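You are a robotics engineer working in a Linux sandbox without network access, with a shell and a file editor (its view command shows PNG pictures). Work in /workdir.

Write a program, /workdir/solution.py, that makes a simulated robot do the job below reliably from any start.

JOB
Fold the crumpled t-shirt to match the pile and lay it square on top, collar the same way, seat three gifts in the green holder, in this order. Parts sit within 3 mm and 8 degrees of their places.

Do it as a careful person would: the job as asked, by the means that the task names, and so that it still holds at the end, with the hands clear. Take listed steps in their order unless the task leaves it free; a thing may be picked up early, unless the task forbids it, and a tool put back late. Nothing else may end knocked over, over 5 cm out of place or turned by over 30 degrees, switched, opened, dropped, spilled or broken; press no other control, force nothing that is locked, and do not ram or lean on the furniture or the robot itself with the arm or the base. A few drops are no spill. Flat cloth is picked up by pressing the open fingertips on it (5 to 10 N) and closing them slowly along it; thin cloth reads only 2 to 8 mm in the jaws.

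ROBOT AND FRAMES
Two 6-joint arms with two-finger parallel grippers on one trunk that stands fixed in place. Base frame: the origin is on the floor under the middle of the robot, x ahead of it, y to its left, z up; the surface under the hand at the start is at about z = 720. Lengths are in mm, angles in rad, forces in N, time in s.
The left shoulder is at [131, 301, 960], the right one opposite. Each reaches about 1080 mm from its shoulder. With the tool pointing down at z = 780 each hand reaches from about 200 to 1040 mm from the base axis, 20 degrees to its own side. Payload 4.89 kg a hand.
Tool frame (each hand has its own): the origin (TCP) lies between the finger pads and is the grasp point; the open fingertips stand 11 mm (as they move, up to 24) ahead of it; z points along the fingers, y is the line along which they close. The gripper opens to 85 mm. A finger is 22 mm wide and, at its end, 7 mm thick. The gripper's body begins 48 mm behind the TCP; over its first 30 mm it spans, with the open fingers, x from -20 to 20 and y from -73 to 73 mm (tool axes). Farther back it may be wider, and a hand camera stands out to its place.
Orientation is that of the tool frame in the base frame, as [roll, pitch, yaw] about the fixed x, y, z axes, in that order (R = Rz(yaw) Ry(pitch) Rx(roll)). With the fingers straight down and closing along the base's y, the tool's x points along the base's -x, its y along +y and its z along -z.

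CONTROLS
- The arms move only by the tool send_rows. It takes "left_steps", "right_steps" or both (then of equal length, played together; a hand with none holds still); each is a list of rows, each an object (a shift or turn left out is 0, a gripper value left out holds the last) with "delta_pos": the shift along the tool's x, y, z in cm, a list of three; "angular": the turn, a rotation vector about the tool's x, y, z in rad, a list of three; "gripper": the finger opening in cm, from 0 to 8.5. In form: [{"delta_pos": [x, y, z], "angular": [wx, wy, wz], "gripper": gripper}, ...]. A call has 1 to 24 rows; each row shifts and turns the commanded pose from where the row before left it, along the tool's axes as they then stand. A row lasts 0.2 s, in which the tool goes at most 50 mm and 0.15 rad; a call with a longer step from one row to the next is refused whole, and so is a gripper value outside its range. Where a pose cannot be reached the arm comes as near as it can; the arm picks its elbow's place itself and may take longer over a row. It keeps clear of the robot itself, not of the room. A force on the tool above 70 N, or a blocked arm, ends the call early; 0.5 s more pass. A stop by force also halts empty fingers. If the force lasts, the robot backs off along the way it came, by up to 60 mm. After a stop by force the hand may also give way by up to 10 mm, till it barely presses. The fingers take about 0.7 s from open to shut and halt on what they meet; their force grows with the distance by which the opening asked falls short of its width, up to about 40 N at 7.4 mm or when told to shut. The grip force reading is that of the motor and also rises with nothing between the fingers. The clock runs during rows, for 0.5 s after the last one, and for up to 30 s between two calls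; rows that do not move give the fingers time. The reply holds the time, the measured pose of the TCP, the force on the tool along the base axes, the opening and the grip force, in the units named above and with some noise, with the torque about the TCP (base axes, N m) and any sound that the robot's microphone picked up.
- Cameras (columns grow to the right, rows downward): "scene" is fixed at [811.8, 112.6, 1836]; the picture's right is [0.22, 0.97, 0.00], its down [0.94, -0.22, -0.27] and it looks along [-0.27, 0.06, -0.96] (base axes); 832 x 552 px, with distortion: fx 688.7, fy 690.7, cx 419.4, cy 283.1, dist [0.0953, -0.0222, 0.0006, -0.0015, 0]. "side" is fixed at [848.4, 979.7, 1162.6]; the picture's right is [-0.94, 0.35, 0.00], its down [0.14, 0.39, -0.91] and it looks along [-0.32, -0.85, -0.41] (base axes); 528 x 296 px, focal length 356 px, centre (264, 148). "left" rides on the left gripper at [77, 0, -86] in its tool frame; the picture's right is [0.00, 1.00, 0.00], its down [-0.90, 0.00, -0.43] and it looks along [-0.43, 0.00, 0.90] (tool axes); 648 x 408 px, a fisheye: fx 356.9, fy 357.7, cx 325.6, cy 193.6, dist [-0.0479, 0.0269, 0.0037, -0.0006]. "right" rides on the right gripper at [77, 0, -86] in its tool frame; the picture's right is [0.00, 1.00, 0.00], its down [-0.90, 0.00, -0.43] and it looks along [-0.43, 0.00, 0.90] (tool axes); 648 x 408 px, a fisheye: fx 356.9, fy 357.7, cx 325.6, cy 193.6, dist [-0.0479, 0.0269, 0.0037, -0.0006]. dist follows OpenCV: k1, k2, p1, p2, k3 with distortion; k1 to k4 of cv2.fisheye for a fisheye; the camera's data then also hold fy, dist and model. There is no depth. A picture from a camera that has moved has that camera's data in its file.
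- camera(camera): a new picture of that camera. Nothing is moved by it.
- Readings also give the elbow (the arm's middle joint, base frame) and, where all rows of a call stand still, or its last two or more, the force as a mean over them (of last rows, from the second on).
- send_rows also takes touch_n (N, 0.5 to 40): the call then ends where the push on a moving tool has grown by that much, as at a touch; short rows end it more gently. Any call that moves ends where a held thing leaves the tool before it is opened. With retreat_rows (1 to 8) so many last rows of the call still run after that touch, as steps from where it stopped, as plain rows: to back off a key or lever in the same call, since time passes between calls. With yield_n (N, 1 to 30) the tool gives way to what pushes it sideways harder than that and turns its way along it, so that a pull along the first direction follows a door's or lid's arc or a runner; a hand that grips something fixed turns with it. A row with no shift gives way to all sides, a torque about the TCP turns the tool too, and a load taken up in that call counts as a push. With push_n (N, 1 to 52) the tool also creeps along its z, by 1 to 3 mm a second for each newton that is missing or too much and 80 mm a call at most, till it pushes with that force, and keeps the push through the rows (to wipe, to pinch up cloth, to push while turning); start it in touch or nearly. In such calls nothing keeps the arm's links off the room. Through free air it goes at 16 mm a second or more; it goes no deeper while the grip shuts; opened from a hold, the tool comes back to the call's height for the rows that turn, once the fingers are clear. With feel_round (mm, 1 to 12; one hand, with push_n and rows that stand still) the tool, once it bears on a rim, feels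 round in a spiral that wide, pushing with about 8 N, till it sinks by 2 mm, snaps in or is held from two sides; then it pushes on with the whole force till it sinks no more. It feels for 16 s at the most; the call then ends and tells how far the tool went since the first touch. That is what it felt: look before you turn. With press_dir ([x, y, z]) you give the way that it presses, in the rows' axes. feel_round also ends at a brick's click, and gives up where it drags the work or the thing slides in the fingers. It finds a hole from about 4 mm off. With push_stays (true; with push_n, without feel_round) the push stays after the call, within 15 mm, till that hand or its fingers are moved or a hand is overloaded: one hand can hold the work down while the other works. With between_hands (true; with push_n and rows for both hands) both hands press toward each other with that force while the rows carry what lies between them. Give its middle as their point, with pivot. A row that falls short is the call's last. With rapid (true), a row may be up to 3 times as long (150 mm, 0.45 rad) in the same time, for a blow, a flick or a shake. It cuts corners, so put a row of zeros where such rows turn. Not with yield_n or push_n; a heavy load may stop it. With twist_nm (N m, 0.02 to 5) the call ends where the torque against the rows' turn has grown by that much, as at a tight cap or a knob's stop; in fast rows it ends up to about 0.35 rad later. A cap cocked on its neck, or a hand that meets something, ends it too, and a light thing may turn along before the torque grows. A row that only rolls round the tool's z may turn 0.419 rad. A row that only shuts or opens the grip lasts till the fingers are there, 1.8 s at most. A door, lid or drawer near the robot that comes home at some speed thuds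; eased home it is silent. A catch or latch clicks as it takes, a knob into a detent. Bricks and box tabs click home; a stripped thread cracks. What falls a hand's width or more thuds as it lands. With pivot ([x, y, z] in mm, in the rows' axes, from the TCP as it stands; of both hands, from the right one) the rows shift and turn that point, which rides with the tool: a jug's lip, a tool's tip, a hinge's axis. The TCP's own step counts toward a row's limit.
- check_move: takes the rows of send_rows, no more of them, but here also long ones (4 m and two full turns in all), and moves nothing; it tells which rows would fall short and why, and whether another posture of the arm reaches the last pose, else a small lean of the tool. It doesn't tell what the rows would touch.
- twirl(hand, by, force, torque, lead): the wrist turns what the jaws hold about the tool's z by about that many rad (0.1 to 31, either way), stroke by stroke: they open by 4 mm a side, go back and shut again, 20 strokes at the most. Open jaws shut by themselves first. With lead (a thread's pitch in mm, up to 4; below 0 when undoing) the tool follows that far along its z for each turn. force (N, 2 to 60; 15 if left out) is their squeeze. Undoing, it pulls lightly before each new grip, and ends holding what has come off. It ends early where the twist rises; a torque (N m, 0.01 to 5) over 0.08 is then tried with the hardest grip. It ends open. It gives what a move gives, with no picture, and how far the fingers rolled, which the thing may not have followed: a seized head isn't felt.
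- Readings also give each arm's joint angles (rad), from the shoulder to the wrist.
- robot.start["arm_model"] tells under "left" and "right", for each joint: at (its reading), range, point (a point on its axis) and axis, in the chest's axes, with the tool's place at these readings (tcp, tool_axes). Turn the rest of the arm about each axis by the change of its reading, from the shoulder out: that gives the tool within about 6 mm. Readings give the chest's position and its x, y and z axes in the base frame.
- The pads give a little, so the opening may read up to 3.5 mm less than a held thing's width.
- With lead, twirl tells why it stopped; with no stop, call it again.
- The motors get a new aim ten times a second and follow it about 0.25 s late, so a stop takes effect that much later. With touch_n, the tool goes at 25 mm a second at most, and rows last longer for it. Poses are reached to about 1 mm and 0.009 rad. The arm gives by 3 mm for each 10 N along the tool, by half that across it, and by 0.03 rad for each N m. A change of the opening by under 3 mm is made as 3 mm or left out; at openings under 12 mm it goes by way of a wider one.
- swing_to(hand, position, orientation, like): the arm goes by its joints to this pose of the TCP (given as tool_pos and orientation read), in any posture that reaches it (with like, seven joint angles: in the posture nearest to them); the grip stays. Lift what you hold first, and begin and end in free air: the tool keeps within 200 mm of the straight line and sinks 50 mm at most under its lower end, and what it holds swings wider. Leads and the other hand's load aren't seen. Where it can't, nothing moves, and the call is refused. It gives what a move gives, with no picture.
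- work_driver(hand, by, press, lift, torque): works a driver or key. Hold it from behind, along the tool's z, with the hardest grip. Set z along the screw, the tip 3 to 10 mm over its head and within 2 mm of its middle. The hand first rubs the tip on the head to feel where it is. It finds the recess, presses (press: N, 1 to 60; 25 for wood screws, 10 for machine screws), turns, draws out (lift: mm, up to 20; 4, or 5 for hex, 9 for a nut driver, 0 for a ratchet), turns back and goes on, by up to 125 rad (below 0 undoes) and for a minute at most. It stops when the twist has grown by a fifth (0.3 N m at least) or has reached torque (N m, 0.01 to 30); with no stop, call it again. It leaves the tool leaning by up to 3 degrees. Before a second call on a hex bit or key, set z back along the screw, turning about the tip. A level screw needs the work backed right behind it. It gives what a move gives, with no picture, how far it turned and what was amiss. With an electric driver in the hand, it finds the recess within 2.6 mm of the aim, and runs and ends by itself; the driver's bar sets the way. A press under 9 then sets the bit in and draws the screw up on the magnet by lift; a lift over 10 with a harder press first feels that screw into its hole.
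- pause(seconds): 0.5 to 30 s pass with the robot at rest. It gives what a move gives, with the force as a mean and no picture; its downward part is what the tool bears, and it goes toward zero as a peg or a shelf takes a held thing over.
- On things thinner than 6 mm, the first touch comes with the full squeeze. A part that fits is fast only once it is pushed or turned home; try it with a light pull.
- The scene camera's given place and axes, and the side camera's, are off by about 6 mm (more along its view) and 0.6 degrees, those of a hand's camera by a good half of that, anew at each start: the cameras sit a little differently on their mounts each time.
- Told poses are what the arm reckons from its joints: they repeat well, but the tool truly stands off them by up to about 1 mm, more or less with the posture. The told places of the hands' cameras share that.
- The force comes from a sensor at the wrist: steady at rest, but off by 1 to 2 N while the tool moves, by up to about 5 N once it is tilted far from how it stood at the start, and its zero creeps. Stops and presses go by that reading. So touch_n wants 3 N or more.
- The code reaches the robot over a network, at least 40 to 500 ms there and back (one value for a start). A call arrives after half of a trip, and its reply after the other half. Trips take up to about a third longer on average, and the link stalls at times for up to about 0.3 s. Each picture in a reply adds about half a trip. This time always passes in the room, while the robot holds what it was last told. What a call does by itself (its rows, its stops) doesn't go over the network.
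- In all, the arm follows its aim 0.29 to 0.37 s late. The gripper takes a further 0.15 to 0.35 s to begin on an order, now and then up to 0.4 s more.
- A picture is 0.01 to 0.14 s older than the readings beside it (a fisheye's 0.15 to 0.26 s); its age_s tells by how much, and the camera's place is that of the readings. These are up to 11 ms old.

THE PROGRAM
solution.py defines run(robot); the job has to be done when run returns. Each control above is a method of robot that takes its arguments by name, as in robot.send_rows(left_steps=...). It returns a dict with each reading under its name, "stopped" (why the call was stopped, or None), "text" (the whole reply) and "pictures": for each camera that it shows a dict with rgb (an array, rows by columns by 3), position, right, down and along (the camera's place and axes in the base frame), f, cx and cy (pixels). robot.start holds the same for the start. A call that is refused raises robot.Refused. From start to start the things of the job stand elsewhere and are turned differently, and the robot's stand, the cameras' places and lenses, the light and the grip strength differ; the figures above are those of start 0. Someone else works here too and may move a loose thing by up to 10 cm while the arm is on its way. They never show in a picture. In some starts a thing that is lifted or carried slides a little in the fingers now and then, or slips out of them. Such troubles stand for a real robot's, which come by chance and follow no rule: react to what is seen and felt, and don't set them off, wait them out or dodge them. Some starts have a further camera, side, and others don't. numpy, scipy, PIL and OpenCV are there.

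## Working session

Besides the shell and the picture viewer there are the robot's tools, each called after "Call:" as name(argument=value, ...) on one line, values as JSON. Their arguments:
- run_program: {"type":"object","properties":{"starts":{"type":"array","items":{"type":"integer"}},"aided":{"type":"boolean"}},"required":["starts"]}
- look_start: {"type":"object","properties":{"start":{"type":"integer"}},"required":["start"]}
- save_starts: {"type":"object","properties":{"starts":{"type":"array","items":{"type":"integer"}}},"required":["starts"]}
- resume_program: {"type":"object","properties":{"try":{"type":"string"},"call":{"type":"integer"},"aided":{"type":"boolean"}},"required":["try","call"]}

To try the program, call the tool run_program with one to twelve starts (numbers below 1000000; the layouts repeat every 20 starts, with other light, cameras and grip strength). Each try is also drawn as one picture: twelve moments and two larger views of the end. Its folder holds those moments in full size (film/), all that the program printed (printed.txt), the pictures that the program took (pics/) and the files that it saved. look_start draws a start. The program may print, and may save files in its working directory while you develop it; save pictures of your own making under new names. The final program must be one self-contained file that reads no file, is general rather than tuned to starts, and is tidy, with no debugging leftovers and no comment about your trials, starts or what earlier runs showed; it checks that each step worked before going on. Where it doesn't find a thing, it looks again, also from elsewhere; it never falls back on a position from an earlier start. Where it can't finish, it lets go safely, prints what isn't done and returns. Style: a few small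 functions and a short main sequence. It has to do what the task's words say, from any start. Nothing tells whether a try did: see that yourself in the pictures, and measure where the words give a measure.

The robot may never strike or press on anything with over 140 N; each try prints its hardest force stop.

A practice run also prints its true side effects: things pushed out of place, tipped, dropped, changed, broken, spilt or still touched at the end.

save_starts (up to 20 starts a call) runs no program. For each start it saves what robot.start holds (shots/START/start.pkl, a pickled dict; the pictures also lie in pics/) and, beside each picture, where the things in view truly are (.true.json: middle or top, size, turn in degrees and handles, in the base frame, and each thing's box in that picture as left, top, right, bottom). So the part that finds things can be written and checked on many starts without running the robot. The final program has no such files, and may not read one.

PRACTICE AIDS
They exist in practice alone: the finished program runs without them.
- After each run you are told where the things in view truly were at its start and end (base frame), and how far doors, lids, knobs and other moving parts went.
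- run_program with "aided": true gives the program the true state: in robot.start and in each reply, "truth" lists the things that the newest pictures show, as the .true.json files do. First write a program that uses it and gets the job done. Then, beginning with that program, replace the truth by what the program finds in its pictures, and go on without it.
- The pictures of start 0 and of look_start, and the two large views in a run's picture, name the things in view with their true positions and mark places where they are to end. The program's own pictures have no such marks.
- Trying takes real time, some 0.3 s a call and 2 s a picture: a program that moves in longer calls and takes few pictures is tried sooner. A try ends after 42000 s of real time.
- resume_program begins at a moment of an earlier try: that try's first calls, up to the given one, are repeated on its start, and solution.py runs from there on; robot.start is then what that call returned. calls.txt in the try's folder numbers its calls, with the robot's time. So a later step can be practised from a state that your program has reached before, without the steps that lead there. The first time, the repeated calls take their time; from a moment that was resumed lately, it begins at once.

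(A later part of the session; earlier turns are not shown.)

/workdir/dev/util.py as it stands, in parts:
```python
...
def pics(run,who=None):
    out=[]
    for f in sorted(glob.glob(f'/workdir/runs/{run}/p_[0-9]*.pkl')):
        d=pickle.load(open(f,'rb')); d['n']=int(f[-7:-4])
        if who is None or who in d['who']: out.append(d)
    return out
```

```bash
cd /workdir; cat src/c_see.py src/d_scene.py
```

```text
# ---------------------------------------------------------------- pictures

def axes(cam):
    return np.array([cam['right'], cam['down'], cam['along']], float)


def project(cam, points):
    x, y, z = np.moveaxis((points - cam['position']) @ axes(cam).T, -1, 0)
    radius = np.maximum(np.hypot(x, y), 1e-9)
    angle = np.arctan2(radius, z)
    scale = angle * np.polyval(np.r_[cam['dist'][::-1], 1], angle**2) / radius
    return np.stack([x * scale * cam['f'] + cam['cx'], y * scale * cam['fy'] + cam['cy']], -1)


def corrected(cam, error):
    """The camera with its mounting error (a shift and a turn in its own axes) taken out."""
    right, below, along = Rotation.from_rotvec(error[3:]).as_matrix().T @ axes(cam)
    return {**cam, 'position': cam['position'] + error[:3] @ axes(cam), 'right': right, 'down': below, 'along': along}


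def tints(rgb):
    """Per pixel, the logarithms of red over green, blue over green, and green, less those of the blue table."""
    red, green, blue = np.log(cv2.GaussianBlur(rgb.astype(np.float32), (0, 0), 0.6) + 4).transpose(2, 0, 1)
    tint = np.stack([red - green, blue - green, green], -1)
    table = np.abs(blue - red - 0.52) < 0.28
    if table.mean() < 0.02:
        raise Failed('the table is not in view')
    return tint - np.median(tint[table], axis=0)


def hide(cam, corners):
    """Marks what a convex body hides in the picture as unseen."""
    cv2.fillConvexPoly(cam['clear'], cv2.convexHull(project(cam, corners).astype(np.int32)), 0)


def develop(cam, pos, rot):
    """Adds to a hand's picture its tints and the mask of what the open fingers leave clear."""
    cam = {**cam, 'tint': tints(cam['rgb']), 'clear': np.ones(cam['rgb'].shape[:2], np.float32)}
    for outline in (((39, 14), (53, 14), (39, -28), (57, -28)), ((36, -20), (72, -20), (22, -55), (110, -55))):
        for side in (1, -1):
            hide(cam, pos + np.array([(x, side * y, z) for x in (-14, 14) for y, z in outline]) @ rot.T)
    return cam


def view(hand, point, distance, yaw=0.0, tilt=0.0):
    """Pose that shows the point in the middle of the free part of the hand's picture, leaning just enough to reach."""
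    out = unit(at(point - arm_base(hand), 0))
    for lean in np.radians(np.arange(60)):
        rot = Rotation.from_rotvec(lean * np.cross(out, UP)).as_matrix() @ down(yaw, tilt)
        pos = point - rot @ (vec(77, 0, -86) + distance * vec(-0.24, 0, 0.97))
        if stretch(hand, pos + FINGER * rot[:, 2], rot) < REACH - 15:
            break
    return pos, rot


def morph(mask, operation, size):
    disc = cv2.getStructuringElement(cv2.MORPH_ELLIPSE, (size, size))
    return cv2.morphologyEx(mask.astype(np.uint8), operation, disc) > 0


class Plan:
    """Pictures redrawn from straight above at height z: 1 mm a cell, rows along x, columns along y."""

    def __init__(self, cams, centre, half, z):
        self.origin = np.round(at(centre, 0) - vec(half, half, 0)) + UP * z
        self.cells = self.origin + np.stack(np.mgrid[:2 * half, :2 * half, :1], -1)[:, :, 0]
        self.tint = np.zeros(self.cells.shape, np.float32)
        steepest = np.zeros(self.cells.shape[:2])
        for cam in cams:
            pixels = project(cam, self.cells).astype(np.float32)
            steep = cv2.remap(cam['clear'], pixels, None, cv2.INTER_NEAREST) * (cam['position'][2] - z)
            steep /= np.linalg.norm(self.cells - cam['position'], axis=2)
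            better = steep > steepest
            self.tint[better] = cv2.remap(cam['tint'], pixels, None, cv2.INTER_LINEAR, borderMode=cv2.BORDER_REPLICATE)[better]
            steepest[better] = steep[better]
        self.seen = steepest > 0

    def points(self, cells):
        """Base-frame points of OpenCV's (column, row) pairs."""
        cells = np.reshape(cells, (-1, 2))
        return self.origin + np.c_[cells[:, ::-1], np.zeros(len(cells))]

    def cover(self, outline):
        """Mask of what the outline encloses."""
        cells = np.round(outline - self.origin)[:, 1::-1].astype(np.int32)
        return cv2.fillPoly(np.zeros(self.seen.shape, np.uint8), [cells], 1) > 0

    def colour(self, name):
        """Mask of a colour, judged against the table's own."""
        red, blue, _ = self.tint.transpose(2, 0, 1)
        return self.seen & {'table': np.hypot(red, blue) < 0.12,
                            'pale': np.hypot(red - 0.29, blue + 0.2) < 0.15,
                            'yellow': (blue < -0.6) & (red > 0.15) & (red < 0.2 - 0.6 * blue),
                            'green': (blue < -0.33) & (red < -0.2),
                            'blue': (blue > 0.16) & (red < -0.1),
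                            'red': (blue > -0.6) & (red > 0.7)}[name]

    def outlines(self, mask, least=200):
        """Outlines of the mask's blobs of at least that area, largest first."""
        found = cv2.findContours(mask.astype(np.uint8), cv2.RETR_EXTERNAL, cv2.CHAIN_APPROX_NONE)[0]
        return [self.points(c) for c in sorted(found, key=cv2.contourArea, reverse=True) if cv2.contourArea(c) >= least]


def matches(a, b):
    """Pairs of points that show the same detail in two plans."""
    lights = [p.tint[..., 2] + p.tint[..., 1] / 2 for p in (a, b)]
    greys = [np.uint8(np.clip(128 + 150 * (g - cv2.GaussianBlur(g, (0, 0), 8)), 0, 255)) for g in lights]
    both = morph(a.seen & b.seen, cv2.MORPH_ERODE, 31).astype(np.uint8)
    first = cv2.goodFeaturesToTrack(greys[0], 60, 0.02, 8, mask=both, blockSize=7)
    if first is None:
        return np.zeros((2, 0, 3))
    second = cv2.calcOpticalFlowPyrLK(*greys, first, None, winSize=(15, 15), maxLevel=2)[0]
    back = cv2.calcOpticalFlowPyrLK(*greys[::-1], second, None, winSize=(15, 15), maxLevel=2)[0]
    good = np.linalg.norm(back - first, axis=2)[:, 0] < 0.3
    return a.points(first[good]), b.points(second[good])


def mounting_error(cams, centre):
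    """The camera's error that makes the sight lines to the same details meet."""
    plans = [Plan([cam], centre, 190, centre[2]) for cam in cams]
    pairs = [[(cams[k], (seen - cams[k]['position']) @ axes(cams[k]).T) for k, seen in zip((i, j), matches(plans[i], plans[j]))]
             for i in range(len(cams)) for j in range(i)]
    usual = vec(3, 3, 3, 0.005, 0.005, 0.005)

    def gaps(error):
        out = [1.5 * error]
        for (a, p), (b, q) in pairs:
            a, b = corrected(a, error * usual), corrected(b, error * usual)
            across = np.cross(p @ axes(a), q @ axes(b))
            gap = across @ (a['position'] - b['position']) / np.linalg.norm(across, axis=1)
            out.append(np.sign(gap) * np.sqrt(np.log1p((gap / 0.5)**2)))
        return np.concatenate(out)
    return least_squares(gaps, np.zeros(6)).x * usual


# ---------------------------------------------------------------- the things on the table

BOARD = TABLE + 8
PILE = (229, 189, TABLE + 50)       # length, width, top
HOLDER = (190, 120, TABLE + 22)
# Per gift: its size, and its pocket's place along the holder and toward the holder's lettering.
GIFTS = {'toothbrush case': ((150, 24, 22), (0, 30)),
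         'toothpaste': ((100, 30, 28), (-33, -28)),
         'sticker roll': ((40, 40, 26), (60, -28))}


class Box:
    """A rectangle seen from above."""

    def __init__(self, centre, yaw, length, width):
        self.centre, self.yaw, self.length, self.width = at(centre, 0), yaw, length, width
        self.along, self.across = heading(yaw), heading(yaw + 90)

    def turned(self, yaw):
        box = Box(self.centre, yaw, self.length, self.width)
        box.upright, box.foot = self.upright, self.foot
        return box

    def point(self, u, v, z=0.0):
        return at(self.centre + u * self.along + v * self.across, z)

    def local(self, points):
        return (points - self.centre) @ self.along, (points - self.centre) @ self.across

    def corners(self, z=0.0, margin=0.0):
        return np.array([self.point(u * (self.length / 2 + margin), v * (self.width / 2 + margin), z)
                         for u, v in ((1, 1), (1, -1), (-1, -1), (-1, 1))])


def even_box(points):
    """The box with the same middle and spread as the points' convex hull; yaw is that of its long side."""
    m = cv2.moments(cv2.convexHull(points[:, :2].astype(np.float32)))
    spread, ways = np.linalg.eigh(np.array([[m['mu20'], m['mu11']], [m['mu11'], m['mu02']]]) / m['m00'])
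    return Box(vec(m['m10'], m['m01']) / m['m00'], bearing(ways[:, 1]), *np.sqrt(12 * spread[::-1]))


def tight_box(points, yaw=0.0):
    """The smallest box round the points, with its first side nearest to yaw."""
    centre, _, turn = cv2.minAreaRect(points[:, :2].astype(np.float32))
    box = Box(centre, nearest_turn(turn, yaw, 90), 0, 0)
    return Box(centre, box.yaw, *np.ptp(box.local(points), axis=1))


def area(outline):
    return cv2.contourArea(outline[:, :2].astype(np.float32))


def overview(rig):
    return rig.watch({h: view(h, vec(720, 350 * SIDE[h], TABLE), 680, -90 * SIDE[h]) for h in HANDS})


def from_above(rig, hand, box, z, distance, turn=0):
    """Plan of a thing from straight above it, with the picture's long side along the thing's."""
    yaw = nearest_turn(box.yaw + 90, -30 * SIDE[hand]) + turn
    return Plan(rig.watch({hand: view(hand, at(box.centre, z), distance, yaw, -14)}), box.centre, 200, z)


def spot_table(plan):
    """The table top as a box, from its front edge."""
    x, y, _ = plan.cells[morph(plan.colour('table'), cv2.MORPH_OPEN, 7)].T
    if len(x) < 100000:
        raise Failed('the table was not found')
    front = np.percentile(x, 1) - 4
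    right, left = np.percentile(y[x < front + 25], 0.2), np.percentile(y, 99.8)
    return Box(vec(front + 320, (left + right) / 2), 0, 640, left - right)


def spot_pile(plan, within):
    """The yellow blob that is most like a folded shirt."""
    blobs = plan.outlines(morph(plan.colour('yellow') & within, cv2.MORPH_OPEN, 9), 0.7 * PILE[0] * PILE[1])
    boxes = [(area(blob) / (box.length * box.width), box) for blob in blobs for box in [tight_box(blob)]]
    boxes = [(fill, box) for fill, box in boxes if fill > 0.8 and abs(box.length - PILE[0]) + abs(box.width - PILE[1]) < 70]
    return max(boxes, key=lambda pair: pair[0])[1] if boxes else None


def spot_holder(plan, within):
    """The holder, turned so that its lettering lies on the side of 'across'."""
    green = plan.colour('green') & within
    blobs = plan.outlines(morph(green, cv2.MORPH_OPEN, 3), 0.4 * HOLDER[0] * HOLDER[1])
    if not blobs:
        return None
    box = even_box(blobs[0])
    u, v = box.local(plan.cells[~green & plan.seen])
    rims = [np.sum((np.abs(u) < 40) & (np.abs(side * v - 51) < 4)) for side in (1, -1)]
    return Box(box.centre, box.yaw + 180 * np.argmax(rims), box.length, box.width)


def roll_mask(plan, within):
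    """The small white thing that stands out most from what lies round it."""
    light = np.where(plan.colour('pale'), np.maximum(plan.tint[..., 2], 0.3), 0.3).astype(np.float32)
    radius = np.hypot(*np.mgrid[-29:30, -29:30])
    inner, outer = [cv2.filter2D(light, -1, np.float32(ring / ring.sum()))
                    for ring in ((radius > 11) & (radius < 18), (radius > 24) & (radius < 29))]
    coloured = morph(plan.colour('red') | plan.colour('blue') | plan.colour('yellow'), cv2.MORPH_DILATE, 13)
    score = (inner - outer) * (within & ~morph(coloured, cv2.MORPH_CLOSE, 51))
    best = np.unravel_index(score.argmax(), score.shape)
    near = np.linalg.norm(plan.cells - plan.cells[best], axis=2) < 25
    return near & (light > inner[best] - 0.4 * score[best]) & (score[best] > 0.12)


def spot_gift(plan, within, name):
    """A gift's top face, whether that is its proper top, and the height of what it lies on."""
    length, width, _ = GIFTS[name][0]
    colour = {'toothbrush case': 'blue', 'toothpaste': 'red'}.get(name)
    mask = plan.colour(colour) & within if colour else roll_mask(plan, within)
    blobs = plan.outlines(morph(morph(mask, cv2.MORPH_CLOSE, 5), cv2.MORPH_OPEN, 5), 0.35 * length * width)
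    if not blobs:
        return None
    box = even_box(blobs[0])
    u, v = box.local(plan.cells)
    if name == 'toothpaste':
        # Its top is red but for a white stripe along one side.
        stripes = [plan.tint[..., 2][(np.abs(u) < 40) & (np.abs(side * v - box.width / 2 - 4) < 2)].mean() for side in (1, -1)]
        upright = box.width < width - 4.5
        box = Box(box.point(0, upright * np.sign(stripes[0] - stripes[1]) * 4), box.yaw, box.length, box.width)
    elif name == 'toothbrush case':
        upright = (~mask)[(np.abs(u) < 35) & (np.abs(v) < 6)].mean() > 0.1
    else:
        upright = (~mask)[np.hypot(u, v) < 7].mean() > 0.8 and box.width > 30
    gap = np.maximum(np.abs(u) - length / 2, np.abs(v) - width / 2)
    box.upright, box.foot = upright, TABLE if plan.colour('pale')[np.abs(gap - 9) < 2].mean() < 0.05 else BOARD
    return box


class Bench:
    """The table with its pile and holder, and the free lane between them."""

    def __init__(self, rig):
        self.rig = rig
        self.cams = overview(rig)
        self.table = spot_table(Plan(self.cams, vec(750, 0), 620, TABLE))
        self.front = self.table.point(-self.table.length / 2, 0)[0]
        self.pile, self.holder = self.search('pile', spot_pile), self.search('holder', spot_holder)
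        self.calibrate('left', self.holder.point(0, -60, HOLDER[2]))
        self.calibrate('right', at(self.pile.centre, PILE[2]))
        self.measure_pile()
        self.mid = (self.pile.corners(margin=10)[:, 1].max() + self.holder.corners()[:, 1].min()) / 2

    def lane(self, x, y=0.0, z=TABLE):
        """The point x behind the table's front edge and y to the left of the lane's middle."""
        return vec(self.front + x, self.mid + y, z)

    def in_lane(self, points):
        """Which points lie where the shirt needs room; its sleeves need more, near the front edge."""
        return np.abs(points[..., 1] - self.mid) < np.where(points[..., 0] < self.front + 280, 232, 185)

    def within(self, plan):
        return plan.cover(self.table.corners(margin=25))

    def search(self, name, spot, *args):
        """Finds a thing in the newest overview, else in a fresh one, else from nearer views all over the table."""
        spots = [self.table.point(u, v, TABLE) for u in (-200, 100) for v in (300, 0, -300)]
        for look in [None, overview] + spots:
            if look is overview:
                self.cams = overview(self.rig)
            cams = self.cams if look is None or look is overview else self.glance(look)
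            plan = Plan(cams, self.table.centre, 520, TABLE + 28)
            found = spot(plan, self.within(plan), *args)
            if found:
                return found
        raise Failed(f'the {name} was not found')

    def glance(self, point):
        hand = 'left' if point[1] > self.table.centre[1] else 'right'
        self.park(OTHER[hand])
        return self.rig.watch({hand: view(hand, point, 450)})

    def rest(self, hand):
        return vec(self.front, 480 * SIDE[hand], 1080), down(-30 * SIDE[hand])

    def park(self, *hands):
        self.rig.travel({h: self.rest(h) for h in hands}, speed=600)

    def calibrate(self, hand, centre):
        side = SIDE[hand]
        cams = [self.rig.watch({hand: view(hand, centre, distance, yaw * side, tilt)})[0]
                for distance, yaw, tilt in ((300, -90, 15), (200, -90, -15), (220, 0, -15), (260, 80, 15), (300, 0, 25), (460, 0, 0))]
        self.rig.error[hand] = mounting_error(cams, centre)

    def measure_pile(self):
        plan = from_above(self.rig, 'right', self.pile, PILE[2] - 8, 420)
        self.pile = spot_pile(plan, self.within(plan)) or self.search('pile', spot_pile)
```

```bash
cd /workdir; cat src/e_gifts.py src/x_main.py src/x_gifts.py src/z_hook.py; cat dev/dig.sh; cat dev/cl.py
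```

```text
# ---------------------------------------------------------------- the gifts

BITE = 9        # the fingertips hold a gift this far above its bottom
EASY = 885      # this far from its base an arm works with the fingers straight down


def distance(hand, points):
    return np.linalg.norm((points - arm_base(hand))[..., :2], axis=-1)


def measure(bench, hand, name, box):
    """A close look at a gift that was last seen as box; None if it is not there."""
    for _ in range(3):
        plan = from_above(bench.rig, hand, box, TABLE + 4 + GIFTS[name][0][2], 240)
        last, box = box, spot_gift(plan, bench.within(plan), name)
        if box and name == 'sticker roll' and box.upright:
            box = box.turned(last.yaw)
        if not box or np.linalg.norm(box.centre - last.centre) < 10:
            return box
    return None


def find_gift(bench, name):
    """The gift and the hand that is to take it."""
    for _ in range(3):
        rough = bench.search(name, spot_gift, name)
        hand = 'left' if distance('left', rough.centre) < max(EASY, distance('right', rough.centre)) else 'right'
        bench.park(OTHER[hand])
        box = measure(bench, hand, name, rough.turned(0) if name == 'sticker roll' else rough)
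        if box:
            return hand, box
        bench.cams = overview(bench.rig)
    raise Failed(f'the {name} was not found')


def jaw_pose(hand, box, z):
    return aim(hand, at(box.centre, z), nearest_turn(box.yaw, -40 * SIDE[hand]), level=True)


def let_go(rig, hand, name):
    rig.grip([hand], GIFTS[name][0][1] + 14)
    pos, rot = rig.pose(hand)
    rig.go({hand: [(pos - 25 * rot[:, 2], rot), (pos - 25 * rot[:, 2] + 40 * UP, rot)]}, speed=150)


def take(rig, hand, name, box):
    """Grips a gift, one on its side by its top alone; returns whether the fingers got down to their usual hold."""
    _, width, height = GIFTS[name][0]
    width, bite = (width, BITE) if box.upright else (height, height - 8)
    rig.travel({hand: jaw_pose(hand, box, HOLDER[2] + height + 5)}, speed=600, grip=width + 16)
    touched = rig.move({hand: [jaw_pose(hand, box, box.foot + bite)]}, speed=30, touch_n=6)
    if touched:
        rig.move({hand: [jaw_pose(hand, box, rig.tip(hand)[2] + 3)]})
    rig.grip([hand], width - 5)
    if not width - 4.2 < rig.width(hand) < width + 4:
        raise Failed(f'the {name} was not gripped')
    return not touched


def lower(rig, hand, box, floor, rim):
    """Lowers the held gift at box from above rim to floor; returns whether it got there."""
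    lean = np.hypot(*rig.pose(hand)[1][:2, 2])
    rig.travel({hand: jaw_pose(hand, box, rim + BITE + 10 + 75 * lean)}, clear=TABLE + 82 + 100 * lean, speed=250)
    if 'left the tool' in (rig.move({hand: [jaw_pose(hand, box, floor + BITE)]}, speed=15, touch_n=4) or ''):
        raise Failed('the gift slipped out of the fingers')
    return rig.tip(hand)[2] < floor + BITE + 3.5


def insert(rig, hand, pocket):
    """Lowers the held gift into its pocket, and a little to each side where it meets the rim."""
    return any(lower(rig, hand, Box(pocket.point(u, v), pocket.yaw, 0, 0), HOLDER[2] + 1 - BITE, HOLDER[2])
               for u, v in ((0, 0), (0, 1.6), (0, -1.6), (1.8, 0), (-1.8, 0)))


def free_spot(bench, name, wish, hands, aside=False):
    """The free flat place nearest to wish that these hands reach; aside keeps it out of the lane, on the side of wish."""
    length, width, _ = GIFTS[name][0]
    plan = Plan(bench.cams, bench.table.centre, 480, TABLE)
    inside = plan.cover(bench.table.corners(margin=-8))
    if aside:
        inside &= ~bench.in_lane(plan.cells) & ((plan.cells[..., 1] > bench.mid) == (wish[1] > bench.mid))
    board = plan.colour('pale') & ~morph(roll_mask(plan, inside), cv2.MORPH_DILATE, 15)
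    free = np.any([cv2.erode(np.uint8(morph(mask, cv2.MORPH_CLOSE, 5) & inside), np.ones((width + 44, length + 16)))
                   for mask in (plan.colour('table'), board)], axis=0)
    spots = plan.cells[free & np.all([distance(h, plan.cells) < EASY + 30 for h in hands], axis=0)]
    return Box(spots[np.linalg.norm(spots - at(wish, TABLE), axis=1).argmin()], 90, 0, 0) if len(spots) else None


def set_down(bench, hand, name, spot):
    lower(bench.rig, hand, spot, TABLE - 3, BOARD)
    let_go(bench.rig, hand, name)


def tip_over(bench, hand, name, spot):
    """Stands the held gift on an edge, past its balance, and draws back so that it sinks onto its next face."""
    rig, roll = bench.rig, np.radians(58)
    rot = Rotation.from_rotvec(-roll * spot.along).as_matrix() @ jaw_pose(hand, spot, TABLE)[1]
    pos = at(spot.centre, TABLE + (GIFTS[name][0][2] - 8) * np.cos(roll) + rig.width(hand) / 2 * np.sin(roll)) - FINGER * rot[:, 2]
    rig.travel({hand: (pos + 20 * UP, rot)}, speed=250)
    rig.move({hand: [(pos, rot)]}, speed=25, touch_n=4)
    pos = rig.pose(hand)[0]
    rig.move({hand: [(pos + 2 * UP, rot)]}, grip=rig.width(hand) + 7, rest=3)
    rig.go({hand: [(pos + 35 * spot.across + z * UP, rot) for z in (3, 60)]}, speed=60)


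def clear_lane(bench):
    """Moves the gifts out of the way of the shirt."""
    for name in GIFTS:
        for _ in range(3):
            if not bench.in_lane(bench.search(name, spot_gift, name).corners()).any():
                break
            try:
                hand, box = find_gift(bench, name)
                spot = free_spot(bench, name, box.centre, [hand], aside=True)
                if not spot:
                    break
                take(bench.rig, hand, name, box)
                set_down(bench, hand, name, spot)
            except Failed:
                back_off(bench)
            bench.cams = overview(bench.rig)


def find_pocket(bench, name):
    for _ in range(3):
        plan = from_above(bench.rig, 'left', bench.holder, HOLDER[2], 290)
        box = spot_holder(plan, bench.within(plan))
        if box and np.linalg.norm(box.centre - bench.holder.centre) < 20:
            bench.holder = box
            return Box(box.point(*GIFTS[name][1]), box.yaw, 0, 0)
        bench.cams = overview(bench.rig)
        bench.holder = bench.search('holder', spot_holder)
    raise Failed('the holder was not found')


def seat(bench, name):
    """Brings a gift into its pocket; one that is far off, on its side or will not go in is first laid in the lane."""
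    rig, seated = bench.rig, False
    for _ in range(12):
        if rig.state['clock'] > CAP[1]: break  #dev
        try:
            bench.cams = overview(rig)
            pocket = find_pocket(bench, name)
            hand, box = find_gift(bench, name)
            log('gift', name, box.centre, box.yaw, box.length, box.width, box.upright, box.foot, '| pocket', pocket.centre, SPY.truth.get(name))  #dev
            if seated and box.upright and np.linalg.norm(box.centre - pocket.centre) < 3:
                return
            seated, spot = False, free_spot(bench, name, vec(bench.front + 150, 30), HANDS) or box
            ready = take(rig, hand, name, box) and hand == 'left' and distance(hand, box.centre) < EASY + 30
            if not box.upright:
                tip_over(bench, hand, name, spot)
            elif ready and insert(rig, hand, pocket):
                let_go(rig, hand, name)
                seated = True
            else:
                set_down(bench, hand, name, spot)
        except Failed:
            back_off(bench)
    raise Failed(f'the {name} is not in its pocket')


def back_off(bench):
    bench.rig.grip(HANDS, 60)
    bench.park(*HANDS)


PLAN = {140: (72, 0), 141: (72, 20), 143: (72, -20), 146: (66, 0), 151: (72, 0), 154: (72, 20), 157: (72, -20), 142: (66, 20),
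        159: (72, 0), 147: (72, -20), 153: (72, 20), 148: (66, -20)}


def run(robot):
    global CAP, HEM_CREASE, HALF, CURL
    HALF = 24
    HEM_CREASE, CURL = PLAN[SPY.number]
    rig = Rig(robot)
    CAP = [1e9, 1e9]
    bench = Bench(rig)
    log('mid', bench.mid, 'front', bench.front, 'pile', bench.pile.centre, bench.pile.yaw, 'plan', PLAN[SPY.number])
    clear_lane(bench)
    CAP[0] = rig.state['clock'] + 230
    try:
        do_shirt(bench)
    except Failed as e:
        print(e)
    CAP[1] = rig.state['clock'] + 420
    for name in GIFTS:
        try:
            seat(bench, name)
        except Failed as e:
            print(e)
    bench.park(*HANDS)


def run(robot):
    rig = Rig(robot)
    bench = Bench(rig)
    t=SPY.truth['folded yellow t-shirt']
    log('cal',{h:np.round(np.r_[e[:3],np.degrees(e[3:])],2).tolist() for h,e in rig.error.items()},'mid',bench.mid,'front',bench.front)
    log('pile',np.round(bench.pile.centre-t['centre'],1)[:2],round(bench.pile.yaw-t['yaw']-90,1),bench.pile.length,bench.pile.width,'| true',t['centre'],t['yaw']+90)
    clear_lane(bench)
    bench.mid_free=True
    for name in GIFTS:
        try: seat(bench, name)
        except Failed as e: print(e)
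    bench.park(*HANDS)


# ================= development hook (not part of the final program)
import time as _time, pickle as _pickle, inspect as _inspect, traceback as _tb
_LOG=open('log.txt','w')
def log(*a):
    print(*[np.round(x,1) if isinstance(x,(np.ndarray,float)) else x for x in a],file=_LOG,flush=True)
_KEYS=('tool_pos','orientation','ft_force','wrist_torque','width','grasp_force','joint angles','elbow')
class Spy:
    def __init__(s,robot):
        s._r=robot; s.start=robot.start; s.Refused=robot.Refused; s.n=0; s.t0=_time.time(); s.last=robot.start
        s.truth={}; s._take(robot.start)
        s.number=int(__import__('os').getcwd().split('start')[-1]) if 'start' in __import__('os').getcwd() else 0; s.layout=s.number%20
        log('start',s.number,_time.ctime())
    def _take(s,r):
        for t in sorted(r.get('truth',[]),key=lambda t:t['centre'][2]):
            if t['name'].startswith('folded') and t['centre'][2]<750: continue
            s.truth[t['name']]=t
    def __getattr__(s,name):
        def call(**k):
            who=[f.function for f in _inspect.stack()[1:] if f.filename==_inspect.stack()[0].filename]
            who='/'.join(w for w in who[::-1] if w not in ('run','_run','rows','move','go','look','grip','travel','watch','<dictcomp>','<listcomp>','<lambda>','<genexpr>','attempt','__init__'))
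            try: r=getattr(s._r,name)(**k)
            except s.Refused as e: log('REFUSED',who,e); raise
            s.n+=1; s._take(r)
            I=lambda v:' '.join(f'{x:.0f}' for x in v)
            msg=f"#{s.n} {who} {'CAM '+k['camera'] if name=='camera' else ''}"
            if 'left_tool_pos' in r:
                s.last=r; msg+=f"T{_time.time()-s.t0:.0f} c{r['clock']} {(r['stopped'] or '')[:90]}"
                for h in HANDS:
                    if h+'_steps' in k or k.get('hand')==h: msg+=f" {h[0].upper()}[{I(r[h+'_tool_pos'])}] F[{I(r[h+'_ft_force'])}] w{r[h+'_width']} g{r[h+'_grasp_force']:.0f}"
                extra=[l for l in r['text'].split('\n') if l and not l.startswith(tuple(h+'_'+x for h in HANDS for x in _KEYS)+('chest','clock','stopped','stops so far','left joints allow','right joints allow','left_mean','right_mean'))]
                if extra: msg+=' !! '+' '.join(extra)[:240]
            t=next((t for t in r.get('truth',[]) if t['name']=='yellow t-shirt' and 'own_corners' in t),None)
            if t and (name=='camera'): msg+=' | '+' | '.join(I(c) for c in t['own_corners'])+f" | n {I(t['neck'])} o{t['lies_open']} top{t['top_z']:.0f}"
            if name=='camera':
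                _pickle.dump(dict(pic=r['pictures'][k['camera']],truth=dict(s.truth),who=who,cam=k['camera'],error=RIG.error.get(k['camera']),state={a:b for a,b in s.last.items() if a.startswith(HANDS)}),open(f'p_{s.n:03d}.pkl','wb'))
            log(msg)
            return r
        return call
_init=Rig.__init__
def _new(s,r):
    global RIG; RIG=s; _init(s,r)
Rig.__init__=_new
Failed.__init__=lambda s,m:(Exception.__init__(s,m),log('FAILED:',m))[0]
_run=run
def run(robot):
    global SPY
    SPY=Spy(robot)
    try: _run(SPY)
    except Exception: log(_tb.format_exc()); print(_tb.format_exc()[-80:])
    log('end',_time.ctime())
#!/bin/bash
# digest of a run: dev/dig.sh 012
for d in /workdir/runs/$1_start*; do echo -n "${d##*start}: "; grep -v '^#\|^gift\|^start\|^end\|^body\|^mid' $d/log.txt | sed 's/^hem \[[^]]*\]/hem/; s/^packet \[[^]]*\]/packet/; s/a motion was stopped: stopped in row//; s/the held thing left the tool.*/SLIP/; s/ fill 1.0//; s/FAILED: /!!/' | cut -c1-90 | uniq | tr '\n' ';' | cut -c1-${2:-900}; echo; done
exec(open('/workdir/dev/ld.py').read()); mods('a_core','b_rig','c_see','d_scene','e_gifts','f_cloth',G=globals())
import lay,re
log=lambda *a:None
def rgbplan(cams,centre,half,z):
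    p=Plan([{**c,'tint':c['rgb'].astype(np.float32)} for c in cams],centre,half,z); return p,np.ascontiguousarray(np.uint8(p.tint))
def px(plan,p): return tuple(int(v) for v in (np.array(p)-plan.origin)[1::-1])
def groups(run,who='survey'):
    out=[]
    for d in pics(run,who):
        if out and out[-1][-1]['n']==d['n']-1: out[-1].append(d)
        else: out.append([d])
    return out
def info(run):
    m=re.search(r'^mid (\S+) front (\S+)',open(f'/workdir/runs/{run}/log.txt').read(),re.M); return float(m[2]),float(m[1])
def tile(ds,centre,half,size,z=724,name='',marks=()):
    plan,im=rgbplan([cam_of(d) for d in ds],centre,half,z); k=size/(2*half)
    im=np.ascontiguousarray(cv2.resize(im[::-1,::-1],(size,size),interpolation=cv2.INTER_AREA))
    P=lambda p:tuple(int((2*half-v)*k) for v in px(plan,p))
    t=ds[-1]['truth'].get('yellow t-shirt')
    if t and 'own_corners' in t:
        for c,p in zip('0123n',t['own_corners']+[t['neck']]): x,y=P(p); cv2.circle(im,(x,y),2,(255,0,0),-1); cv2.putText(im,c,(x+2,y-2),0,.4,(255,0,0),1)
    for a,b in marks: cv2.line(im,P(a),P(b),(0,0,255),1)
    return label(im,name or f"{ds[0]['n']} {ds[0]['who'].split('/')[-2]}")
def story(run,size=300,skip=0):
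    f,m=info(run); return [tile(g,vec(f+240,m),300,size,name=f"{run[9:]} #{g[0]['n']} {g[0]['who'].split('/')[-2]}") for g in groups(run)[skip:]]
```

```bash
cd /workdir; for s in 141 146 159; do echo == $s; grep -n -B5 -A6 -m2 "^MISS" runs/012_start$s/log.txt | cut -c1-260; done
```

```text
== 141
86-#78 do_shirt/survey CAM left | 866 -67 735 | 884 -215 732 | 531 -261 727 | 508 -63 737 | n 461 -73 722 o0.7 top748
87-#79 do_shirt/survey CAM right | 866 -67 735 | 884 -215 732 | 531 -261 727 | 508 -63 737 | n 461 -73 722 o0.7 top748
88-#80 do_shirt/fold_side/fold/pinch T1274 c145.3  L[508 -252 781] F[-0 0 -0] w32.5 g0 R[849 -205 781] F[0 -1 -2] w32.5 g0
89-#81 do_shirt/fold_side/fold/pinch T1288 c147.5  L[508 -252 750] F[0 0 -0] w32.5 g0 R[848 -205 750] F[-0 -2 -0] w32.5 g0
90-#82 do_shirt/fold_side/fold/pinch T1332 c150.3  L[511 -236 748] F[-0 0 8] w0.0 g0 R[851 -190 748] F[-1 -4 6] w2.9 g46
91:MISS ['left']
92-#83 do_shirt/fold_side/fold/pinch T1375 c152.3  L[510 -236 748] F[-0 0 0] w31.9 g0
93-#84 do_shirt/fold_side/fold/pinch T1400 c153.6  L[494 -216 824] F[0 -0 0] w31.9 g0 !! left hand out of reach, approached as far as the arm can: row 3 (row 3: the arm would meet the other arm; short by 29.0 mm and 0.0 rad)
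94-FAILED: a motion was stopped: fell short
95-#85 do_shirt/drop_in_lane T1430 c155.4  L[494 -216 823] F[0 0 0] w28.9 g0 R[851 -190 748] F[0 -2 0] w30.0 g0
96-#86 do_shirt/drop_in_lane T1439 c156.3  L[494 -216 826] F[-0 0 -0] w28.9 g0 !! left hand out of reach, approached as far as the arm can: row 1 (row 1: the arm would meet the other arm; short by 28.0 mm and 0.0 rad)
97-#87 do_shirt/drop_in_lane T1449 c157.3  L[494 -216 826] F[-0 0 -0] w28.9 g0 !! left hand out of reach, approached as far as the arm can: row 1 (row 1: the arm would meet the other arm; short by 21.0 mm and 0.0 rad)
== 146
92-#84 do_shirt/survey CAM left | 968 66 741 | 968 -65 732 | 641 -157 727 | 608 111 734 | n 561 85 722 o0.72 top747
93-#85 do_shirt/survey CAM right | 968 66 741 | 968 -65 732 | 641 -157 727 | 608 111 734 | n 561 85 722 o0.72 top747
94-#86 do_shirt/fold_side/fold/pinch T1297 c152.6  L[607 -100 780] F[0 -0 -0] w32.4 g0 R[949 -65 782] F[0 -0 0] w32.4 g0
95-#87 do_shirt/fold_side/fold/pinch T1308 c154.8  L[608 -102 750] F[0 -0 0] w32.4 g0 R[948 -64 749] F[0 -0 0] w32.4 g0
96-#88 do_shirt/fold_side/fold/pinch T1355 c157.6  L[610 -85 748] F[-0 0 8] w0.4 g1 R[951 -48 748] F[0 -2 7] w3.6 g36
97:MISS ['left']
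98-#89 do_shirt/fold_side/fold/pinch T1384 c159.3  L[610 -85 748] F[1 -0 0] w32.0 g0
99-#90 do_shirt/fold_side/fold/pinch T1409 c161.0  L[571 -56 822] F[1 -0 0] w32.0 g0 !! left hand out of reach, approached as far as the arm can: row 4 (row 4: the arm would meet the other arm; short by 40.0 mm and 0.0 rad)
100-FAILED: a motion was stopped: fell short
101-#91 do_shirt/drop_in_lane T1436 c162.9  L[571 -55 822] F[0 -0 0] w29.2 g0 R[950 -48 748] F[0 -1 1] w29.6 g0
102-#92 do_shirt/drop_in_lane T1445 c163.8  L[571 -55 852] F[0 -0 -0] w29.2 g0
103-#93 do_shirt/drop_in_lane T1462 c165.3  L[564 64 862] F[1 -0 0] w29.2 g0
--
227-over {'left': 2, 'right': -3}
228-hem hands 90.3
229-#203 do_shirt/fold_half/fold/pinch T3732 c396.4  L[970 157 782] F[-0 -1 0] w32.8 g0 R[970 53 781] F[-0 -0 -1] w32.4 g0
230-#204 do_shirt/fold_half/fold/pinch T3749 c398.7  L[970 158 752] F[-0 -2 4] w32.8 g0 R[971 53 749] F[-0 -0 1] w32.4 g0
231-#205 do_shirt/fold_half/fold/pinch T3796 c401.2  L[955 154 752] F[2 -1 7] w0.0 g29 R[970 62 749] F[-0 1 6] w4.0 g8
232:MISS ['left']
233-#206 do_shirt/fold_half/fold/pinch T3850 c403.7  L[955 154 753] F[1 -1 0] w32.0 g0
234-#207 do_shirt/fold_half/fold/pinch T3884 c405.8  L[956 157 776] F[-0 -0 0] w32.0 g0
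235-#208 do_shirt/fold_half/fold/pinch T3917 c407.8  L[956 158 750] F[-0 -1 2] w32.0 g0
236-#209 do_shirt/fold_half/fold/pinch T3943 c409.7  L[942 154 750] F[1 -0 6] w4.0 g9
237-#210 do_shirt/fold_half/fold/carry T4005 c413.0  L[799 145 852] F[0 -0 -0] w3.6 g9 R[806 58 875] F[0 -0 -1] w3.6 g7
238-#211 do_shirt/fold_half/fold/carry T4047 c416.4  L[624 143 767] F[0 -1 1] w3.6 g8 R[589 53 769] F[1 -0 1] w3.2 g6
== 159
86-#78 do_shirt/survey CAM left | 960 -42 738 | 972 -185 722 | 630 -261 729 | 604 17 735 | n 551 -23 722 o0.72 top746
87-#79 do_shirt/survey CAM right | 960 -42 738 | 972 -185 722 | 630 -261 729 | 604 17 735 | n 551 -23 722 o0.72 top746
88-#80 do_shirt/fold_side/fold/pinch T1421 c157.3  L[597 -211 780] F[-1 0 -0] w31.7 g0 R[939 -176 782] F[-2 1 1] w32.0 g0
89-#81 do_shirt/fold_side/fold/pinch T1435 c159.6  L[597 -211 749] F[-1 1 -1] w31.7 g0 R[939 -175 750] F[-2 1 1] w32.0 g0
90-#82 do_shirt/fold_side/fold/pinch T1490 c162.4  L[601 -196 747] F[-1 1 7] w0.0 g35 R[940 -159 748] F[-3 0 4] w2.3 g45
91:MISS ['left']
92-#83 do_shirt/fold_side/fold/pinch T1526 c164.6  L[601 -196 747] F[-1 0 0] w32.0 g0
93-#84 do_shirt/fold_side/fold/pinch T1543 c165.9  L[600 -195 798] F[-0 1 -1] w32.0 g0 !! left hand out of reach, approached as far as the arm can: row 2 (row 2: the arm would meet the other arm; short by 22.0 mm and 0.0 rad)
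94-FAILED: a motion was stopped: fell short
95-#85 do_shirt/drop_in_lane T1560 c167.3  L[600 -195 798] F[-1 1 -1] w28.9 g0 R[940 -159 747] F[-2 1 3] w30.4 g0
96-#86 do_shirt/drop_in_lane T1568 c168.4  L[600 -195 798] F[-1 1 -1] w28.9 g0 !! left hand out of reach, approached as far as the arm can: row 1 (row 1: the arm would meet the other arm; short by 30.0 mm and 0.0 rad)
97-#87 do_shirt/drop_in_lane T1578 c169.5  L[599 -193 799] F[-1 0 -1] w28.9 g0 !! left hand out of reach, approached as far as the arm can: row 1 (row 1: the arm would meet the other arm; short by 18.0 mm and 0.0 rad)
```

```bash
cd /workdir; grep -n "seat\|gift\|FAILED" runs/012_start151/log.txt | grep -v "overview\|find_pocket\|CAM" | cut -c1-330 | head -70
```

```text
238:#214 seat/find_gift/park T4487 c471.7  R[531 -480 1080] F[-0 -1 0] w85.1 g0
239:#215 seat/find_gift/measure/from_above T4489 c474.2  L[619 294 883] F[-1 1 -0] w84.8 g0
241:gift toothbrush case [561.5 294.    0. ] 87.5 141.8 20.0 False 728.0 | pocket [849.1 271.4   0. ] {'name': 'toothbrush case', 'centre': [562.0, 295.0, 732.0], 'size': [150.0, 24.0, 22.0], 'yaw': -93.0, 'tilt': 90, 'foot_top_z': [720.0, 744.0]}
242:#217 seat/take T4492 c478.1  L[561 294 793] F[-0 0 0] w38.3 g0
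243:#218 seat/take T4494 c480.4  L[562 294 766] F[-0 0 0] w38.3 g0
244:#219 seat/take T4495 c481.9  L[562 294 768] F[-1 -0 5] w16.4 g0
245:FAILED: the toothbrush case was not gripped
246:#220 seat/back_off T4497 c484.6  L[562 294 768] F[-1 -0 -0] w59.6 g0 R[531 -480 1080] F[-0 -1 -0] w60.5 g0
247:#221 seat/back_off/park T4499 c487.3  L[530 479 1078] F[-0 -0 -0] w59.9 g0 R[531 -480 1080] F[-0 -1 0] w60.5 g0
253:#227 seat/find_gift/park T4508 c496.8  R[530 -482 1080] F[-0 -0 0] w85.1 g0
254:#228 seat/find_gift/measure/from_above T4509 c499.3  L[621 296 884] F[0 1 -0] w85.1 g0
256:gift toothbrush case [564.4 294.9   0. ] 87.3 141.2 19.7 False 728.0 | pocket [849.2 271.3   0. ] {'name': 'toothbrush case', 'centre': [565.0, 295.0, 732.0], 'size': [150.0, 24.0, 22.0], 'yaw': -93.0, 'tilt': 90, 'foot_top_z': [720.0, 744.0]}
257:#230 seat/take T4513 c503.3  L[565 294 793] F[-0 0 -0] w37.6 g0
258:#231 seat/take T4515 c505.6  L[564 296 765] F[0 0 0] w37.6 g0
259:#232 seat/take T4516 c507.3  L[565 295 768] F[-1 -0 5] w16.7 g0
260:FAILED: the toothbrush case was not gripped
261:#233 seat/back_off T4518 c510.0  L[565 295 768] F[-0 -0 0] w60.5 g0 R[530 -482 1080] F[-0 -0 0] w60.5 g0
262:#234 seat/back_off/park T4519 c512.7  L[531 480 1078] F[0 0 0] w60.5 g0 R[531 -480 1080] F[-0 -1 0] w60.5 g0
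268:#240 seat/find_gift/park T4527 c522.2  R[531 -481 1080] F[0 -0 0] w85.1 g0
269:#241 seat/find_gift/measure/from_above T4529 c524.7  L[623 294 884] F[-0 1 -0] w85.1 g0
271:gift toothbrush case [566.4 293.5   0. ] 87.0 141.8 19.8 False 728.0 | pocket [848.9 271.1   0. ] {'name': 'toothbrush case', 'centre': [567.0, 295.0, 732.0], 'size': [150.0, 24.0, 22.0], 'yaw': -93.0, 'tilt': 90, 'foot_top_z': [720.0, 744.0]}
272:#243 seat/take T4533 c528.5  L[566 294 793] F[0 0 0] w38.0 g0
273:#244 seat/take T4534 c530.8  L[566 294 766] F[-1 0 -0] w38.0 g0
274:#245 seat/take T4535 c532.5  L[567 294 768] F[-0 0 4] w17.3 g0
275:FAILED: the toothbrush case was not gripped
276:#246 seat/back_off T4537 c534.6  L[567 294 768] F[-0 -0 0] w60.8 g0 R[530 -481 1080] F[-0 -1 0] w60.5 g0
277:#247 seat/back_off/park T4539 c537.3  L[531 480 1078] F[-0 0 -0] w60.8 g0 R[531 -480 1080] F[-0 -1 0] w60.5 g0
283:#253 seat/find_gift/park T4547 c546.8  R[530 -480 1080] F[0 -0 1] w85.1 g0
284:#254 seat/find_gift/measure/from_above T4548 c549.3  L[626 295 882] F[0 1 -1] w85.1 g0
286:gift toothbrush case [569.3 295.2   0. ] 87.1 140.6 20.5 False 728.0 | pocket [849.3 271.1   0. ] {'name': 'toothbrush case', 'centre': [570.0, 294.0, 732.0], 'size': [150.0, 24.0, 22.0], 'yaw': -93.0, 'tilt': 90, 'foot_top_z': [720.0, 744.0]}
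287:#256 seat/take T4552 c553.1  L[569 295 794] F[-1 -0 -0] w38.0 g0
288:#257 seat/take T4553 c555.5  L[570 295 766] F[0 0 0] w38.0 g0
289:#258 seat/take T4554 c557.5  L[571 295 768] F[-1 -0 5] w16.7 g0
290:FAILED: the toothbrush case was not gripped
291:#259 seat/back_off T4556 c559.6  L[571 295 768] F[-1 0 -1] w60.5 g0 R[530 -480 1080] F[-0 -1 0] w60.5 g0
292:#260 seat/back_off/park T4557 c562.3  L[530 480 1079] F[-0 0 -0] w60.5 g0 R[531 -480 1081] F[0 -0 0] w60.5 g0
298:#266 seat/find_gift/park T4564 c571.7  R[531 -481 1080] F[-0 -0 0] w85.1 g0
299:#267 seat/find_gift/measure/from_above T4565 c574.0  L[630 294 884] F[-1 1 -1] w85.1 g0
301:gift toothbrush case [574.3 294.2   0. ] 87.0 140.3 20.8 False 728.0 | pocket [849.1 271.3   0. ] {'name': 'toothbrush case', 'centre': [575.0, 294.0, 732.0], 'size': [150.0, 24.0, 22.0], 'yaw': -93.0, 'tilt': 90, 'foot_top_z': [720.0, 744.0]}
302:#269 seat/take T4568 c577.9  L[575 294 793] F[-0 -0 0] w37.6 g0
303:#270 seat/take T4569 c580.2  L[574 294 766] F[-1 0 -0] w37.6 g0
304:#271 seat/take T4570 c581.6  L[575 294 768] F[-1 -0 5] w16.4 g0
305:FAILED: the toothbrush case was not gripped
306:#272 seat/back_off T4571 c583.7  L[575 294 768] F[-0 0 -0] w59.9 g0 R[531 -481 1080] F[-0 -0 0] w60.5 g0
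307:#273 seat/back_off/park T4573 c586.4  L[530 479 1079] F[-0 -0 0] w59.9 g0 R[531 -480 1080] F[-1 -1 -0] w60.5 g0
313:#279 seat/find_gift/park T4580 c595.9  R[531 -481 1080] F[-0 -1 0] w85.1 g0
314:#280 seat/find_gift/measure/from_above T4581 c598.2  L[634 296 885] F[-0 1 -0] w84.8 g0
316:gift toothbrush case [576.3 293.8   0. ] 89.2 141.6 19.5 False 728.0 | pocket [849.  271.1   0. ] {'name': 'toothbrush case', 'centre': [578.0, 294.0, 732.0], 'size': [150.0, 24.0, 22.0], 'yaw': -91.0, 'tilt': 90, 'foot_top_z': [720.0, 744.0]}
317:#282 seat/take T4585 c602.0  L[576 294 793] F[-0 -0 -0] w37.6 g0
318:#283 seat/take T4586 c604.3  L[576 294 766] F[-0 -0 0] w37.6 g0
319:#284 seat/take T4587 c606.2  L[577 294 768] F[-1 -0 5] w16.7 g0
320:FAILED: the toothbrush case was not gripped
321:#285 seat/back_off T4589 c608.9  L[576 294 768] F[-0 -0 -0] w59.9 g0 R[531 -481 1080] F[-0 -1 1] w60.5 g0
322:#286 seat/back_off/park T4590 c611.6  L[530 479 1078] F[-1 -0 0] w59.9 g0 R[531 -480 1080] F[-1 -1 0] w60.5 g0
328:#292 seat/find_gift/park T4599 c621.0  R[530 -479 1081] F[-1 -1 1] w85.1 g0
329:#293 seat/find_gift/measure/from_above T4600 c623.3  L[633 296 884] F[-0 1 -0] w84.8 g0
331:gift toothbrush case [578.  292.9   0. ] 90.0 140.6 19.5 False 728.0 | pocket [849.2 271.5   0. ] {'name': 'toothbrush case', 'centre': [579.0, 294.0, 732.0], 'size': [150.0, 24.0, 22.0], 'yaw': -90.0, 'tilt': 90, 'foot_top_z': [720.0, 744.0]}
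332:#295 seat/take T4604 c627.1  L[578 292 793] F[-0 -0 0] w38.3 g0
333:#296 seat/take T4605 c629.4  L[578 293 766] F[-0 0 -0] w38.3 g0
334:#297 seat/take T4607 c631.1  L[578 292 768] F[-1 -1 6] w16.7 g1
335:FAILED: the toothbrush case was not gripped
336:#298 seat/back_off T4609 c633.4  L[578 293 766] F[-1 -0 -0] w59.9 g0 R[530 -480 1081] F[-0 -1 -0] w60.5 g0
337:#299 seat/back_off/park T4611 c636.1  L[529 480 1080] F[-0 0 -0] w59.9 g0 R[531 -480 1081] F[-0 -1 0] w60.5 g0
343:#305 seat/find_gift/park T4619 c645.5  R[530 -480 1081] F[-0 -0 1] w85.1 g0
344:#306 seat/find_gift/measure/from_above T4621 c647.8  L[634 299 884] F[-1 1 -0] w84.8 g0
346:gift toothbrush case [577.6 293.3   0. ] 89.9 141.8 18.8 False 728.0 | pocket [849.5 271.    0. ] {'name': 'toothbrush case', 'centre': [579.0, 294.0, 732.0], 'size': [150.0, 24.0, 22.0], 'yaw': -90.0, 'tilt': 90, 'foot_top_z': [720.0, 744.0]}
347:#308 seat/take T4624 c651.6  L[577 293 792] F[-0 0 0] w37.6 g0
348:#309 seat/take T4625 c654.0  L[577 294 766] F[-0 -0 1] w37.6 g0
349:#310 seat/take T4627 c655.6  L[577 294 768] F[-1 -0 4] w16.7 g0
350:FAILED: the toothbrush case was not gripped
```

```bash
cd /workdir; ls runs/012_start151/ | head -5; ls runs/012_start151/p_21*.pkl; cat dev/ld.py; python - <<'E'
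exec(open('/workdir/dev/cl.py').read())
ds=[d for d in pics('012_start151','') if d['n'] in (216,1,2)]
ims=[d['pic']['rgb'] for d in ds]
import cv2,numpy as np
im=np.vstack([np.hstack(ims[:2]),np.hstack([ims[-1],ims[-1]*0])]) if len(ims)>1 else ims[0]
cv2.imwrite('view/a.png',im[:,:,::-1]); print([d['n'] for d in ds])
E
```

```text
calls.txt
film
film.png
log.txt
p_002.pkl
runs/012_start151/p_210.pkl
runs/012_start151/p_211.pkl
runs/012_start151/p_213.pkl
runs/012_start151/p_216.pkl
import sys; sys.path.insert(0,'/workdir/dev')
from util import *
import util
def mods(*names,G=None):
    for n in names: exec(compile(open(f'/workdir/src/{n}.py').read(),f'/workdir/src/{n}.py','exec'),G)
def cam_of(d,cal=True):
    h=d['cam']; s=d['state']
    c=develop(d['pic'],vec(*s[h+'_tool_pos']),Rotation.from_euler('xyz',s[h+'_orientation']).as_matrix())
    return corrected(c,d['error']) if cal and 'error' in d else c
[2, 216]
```

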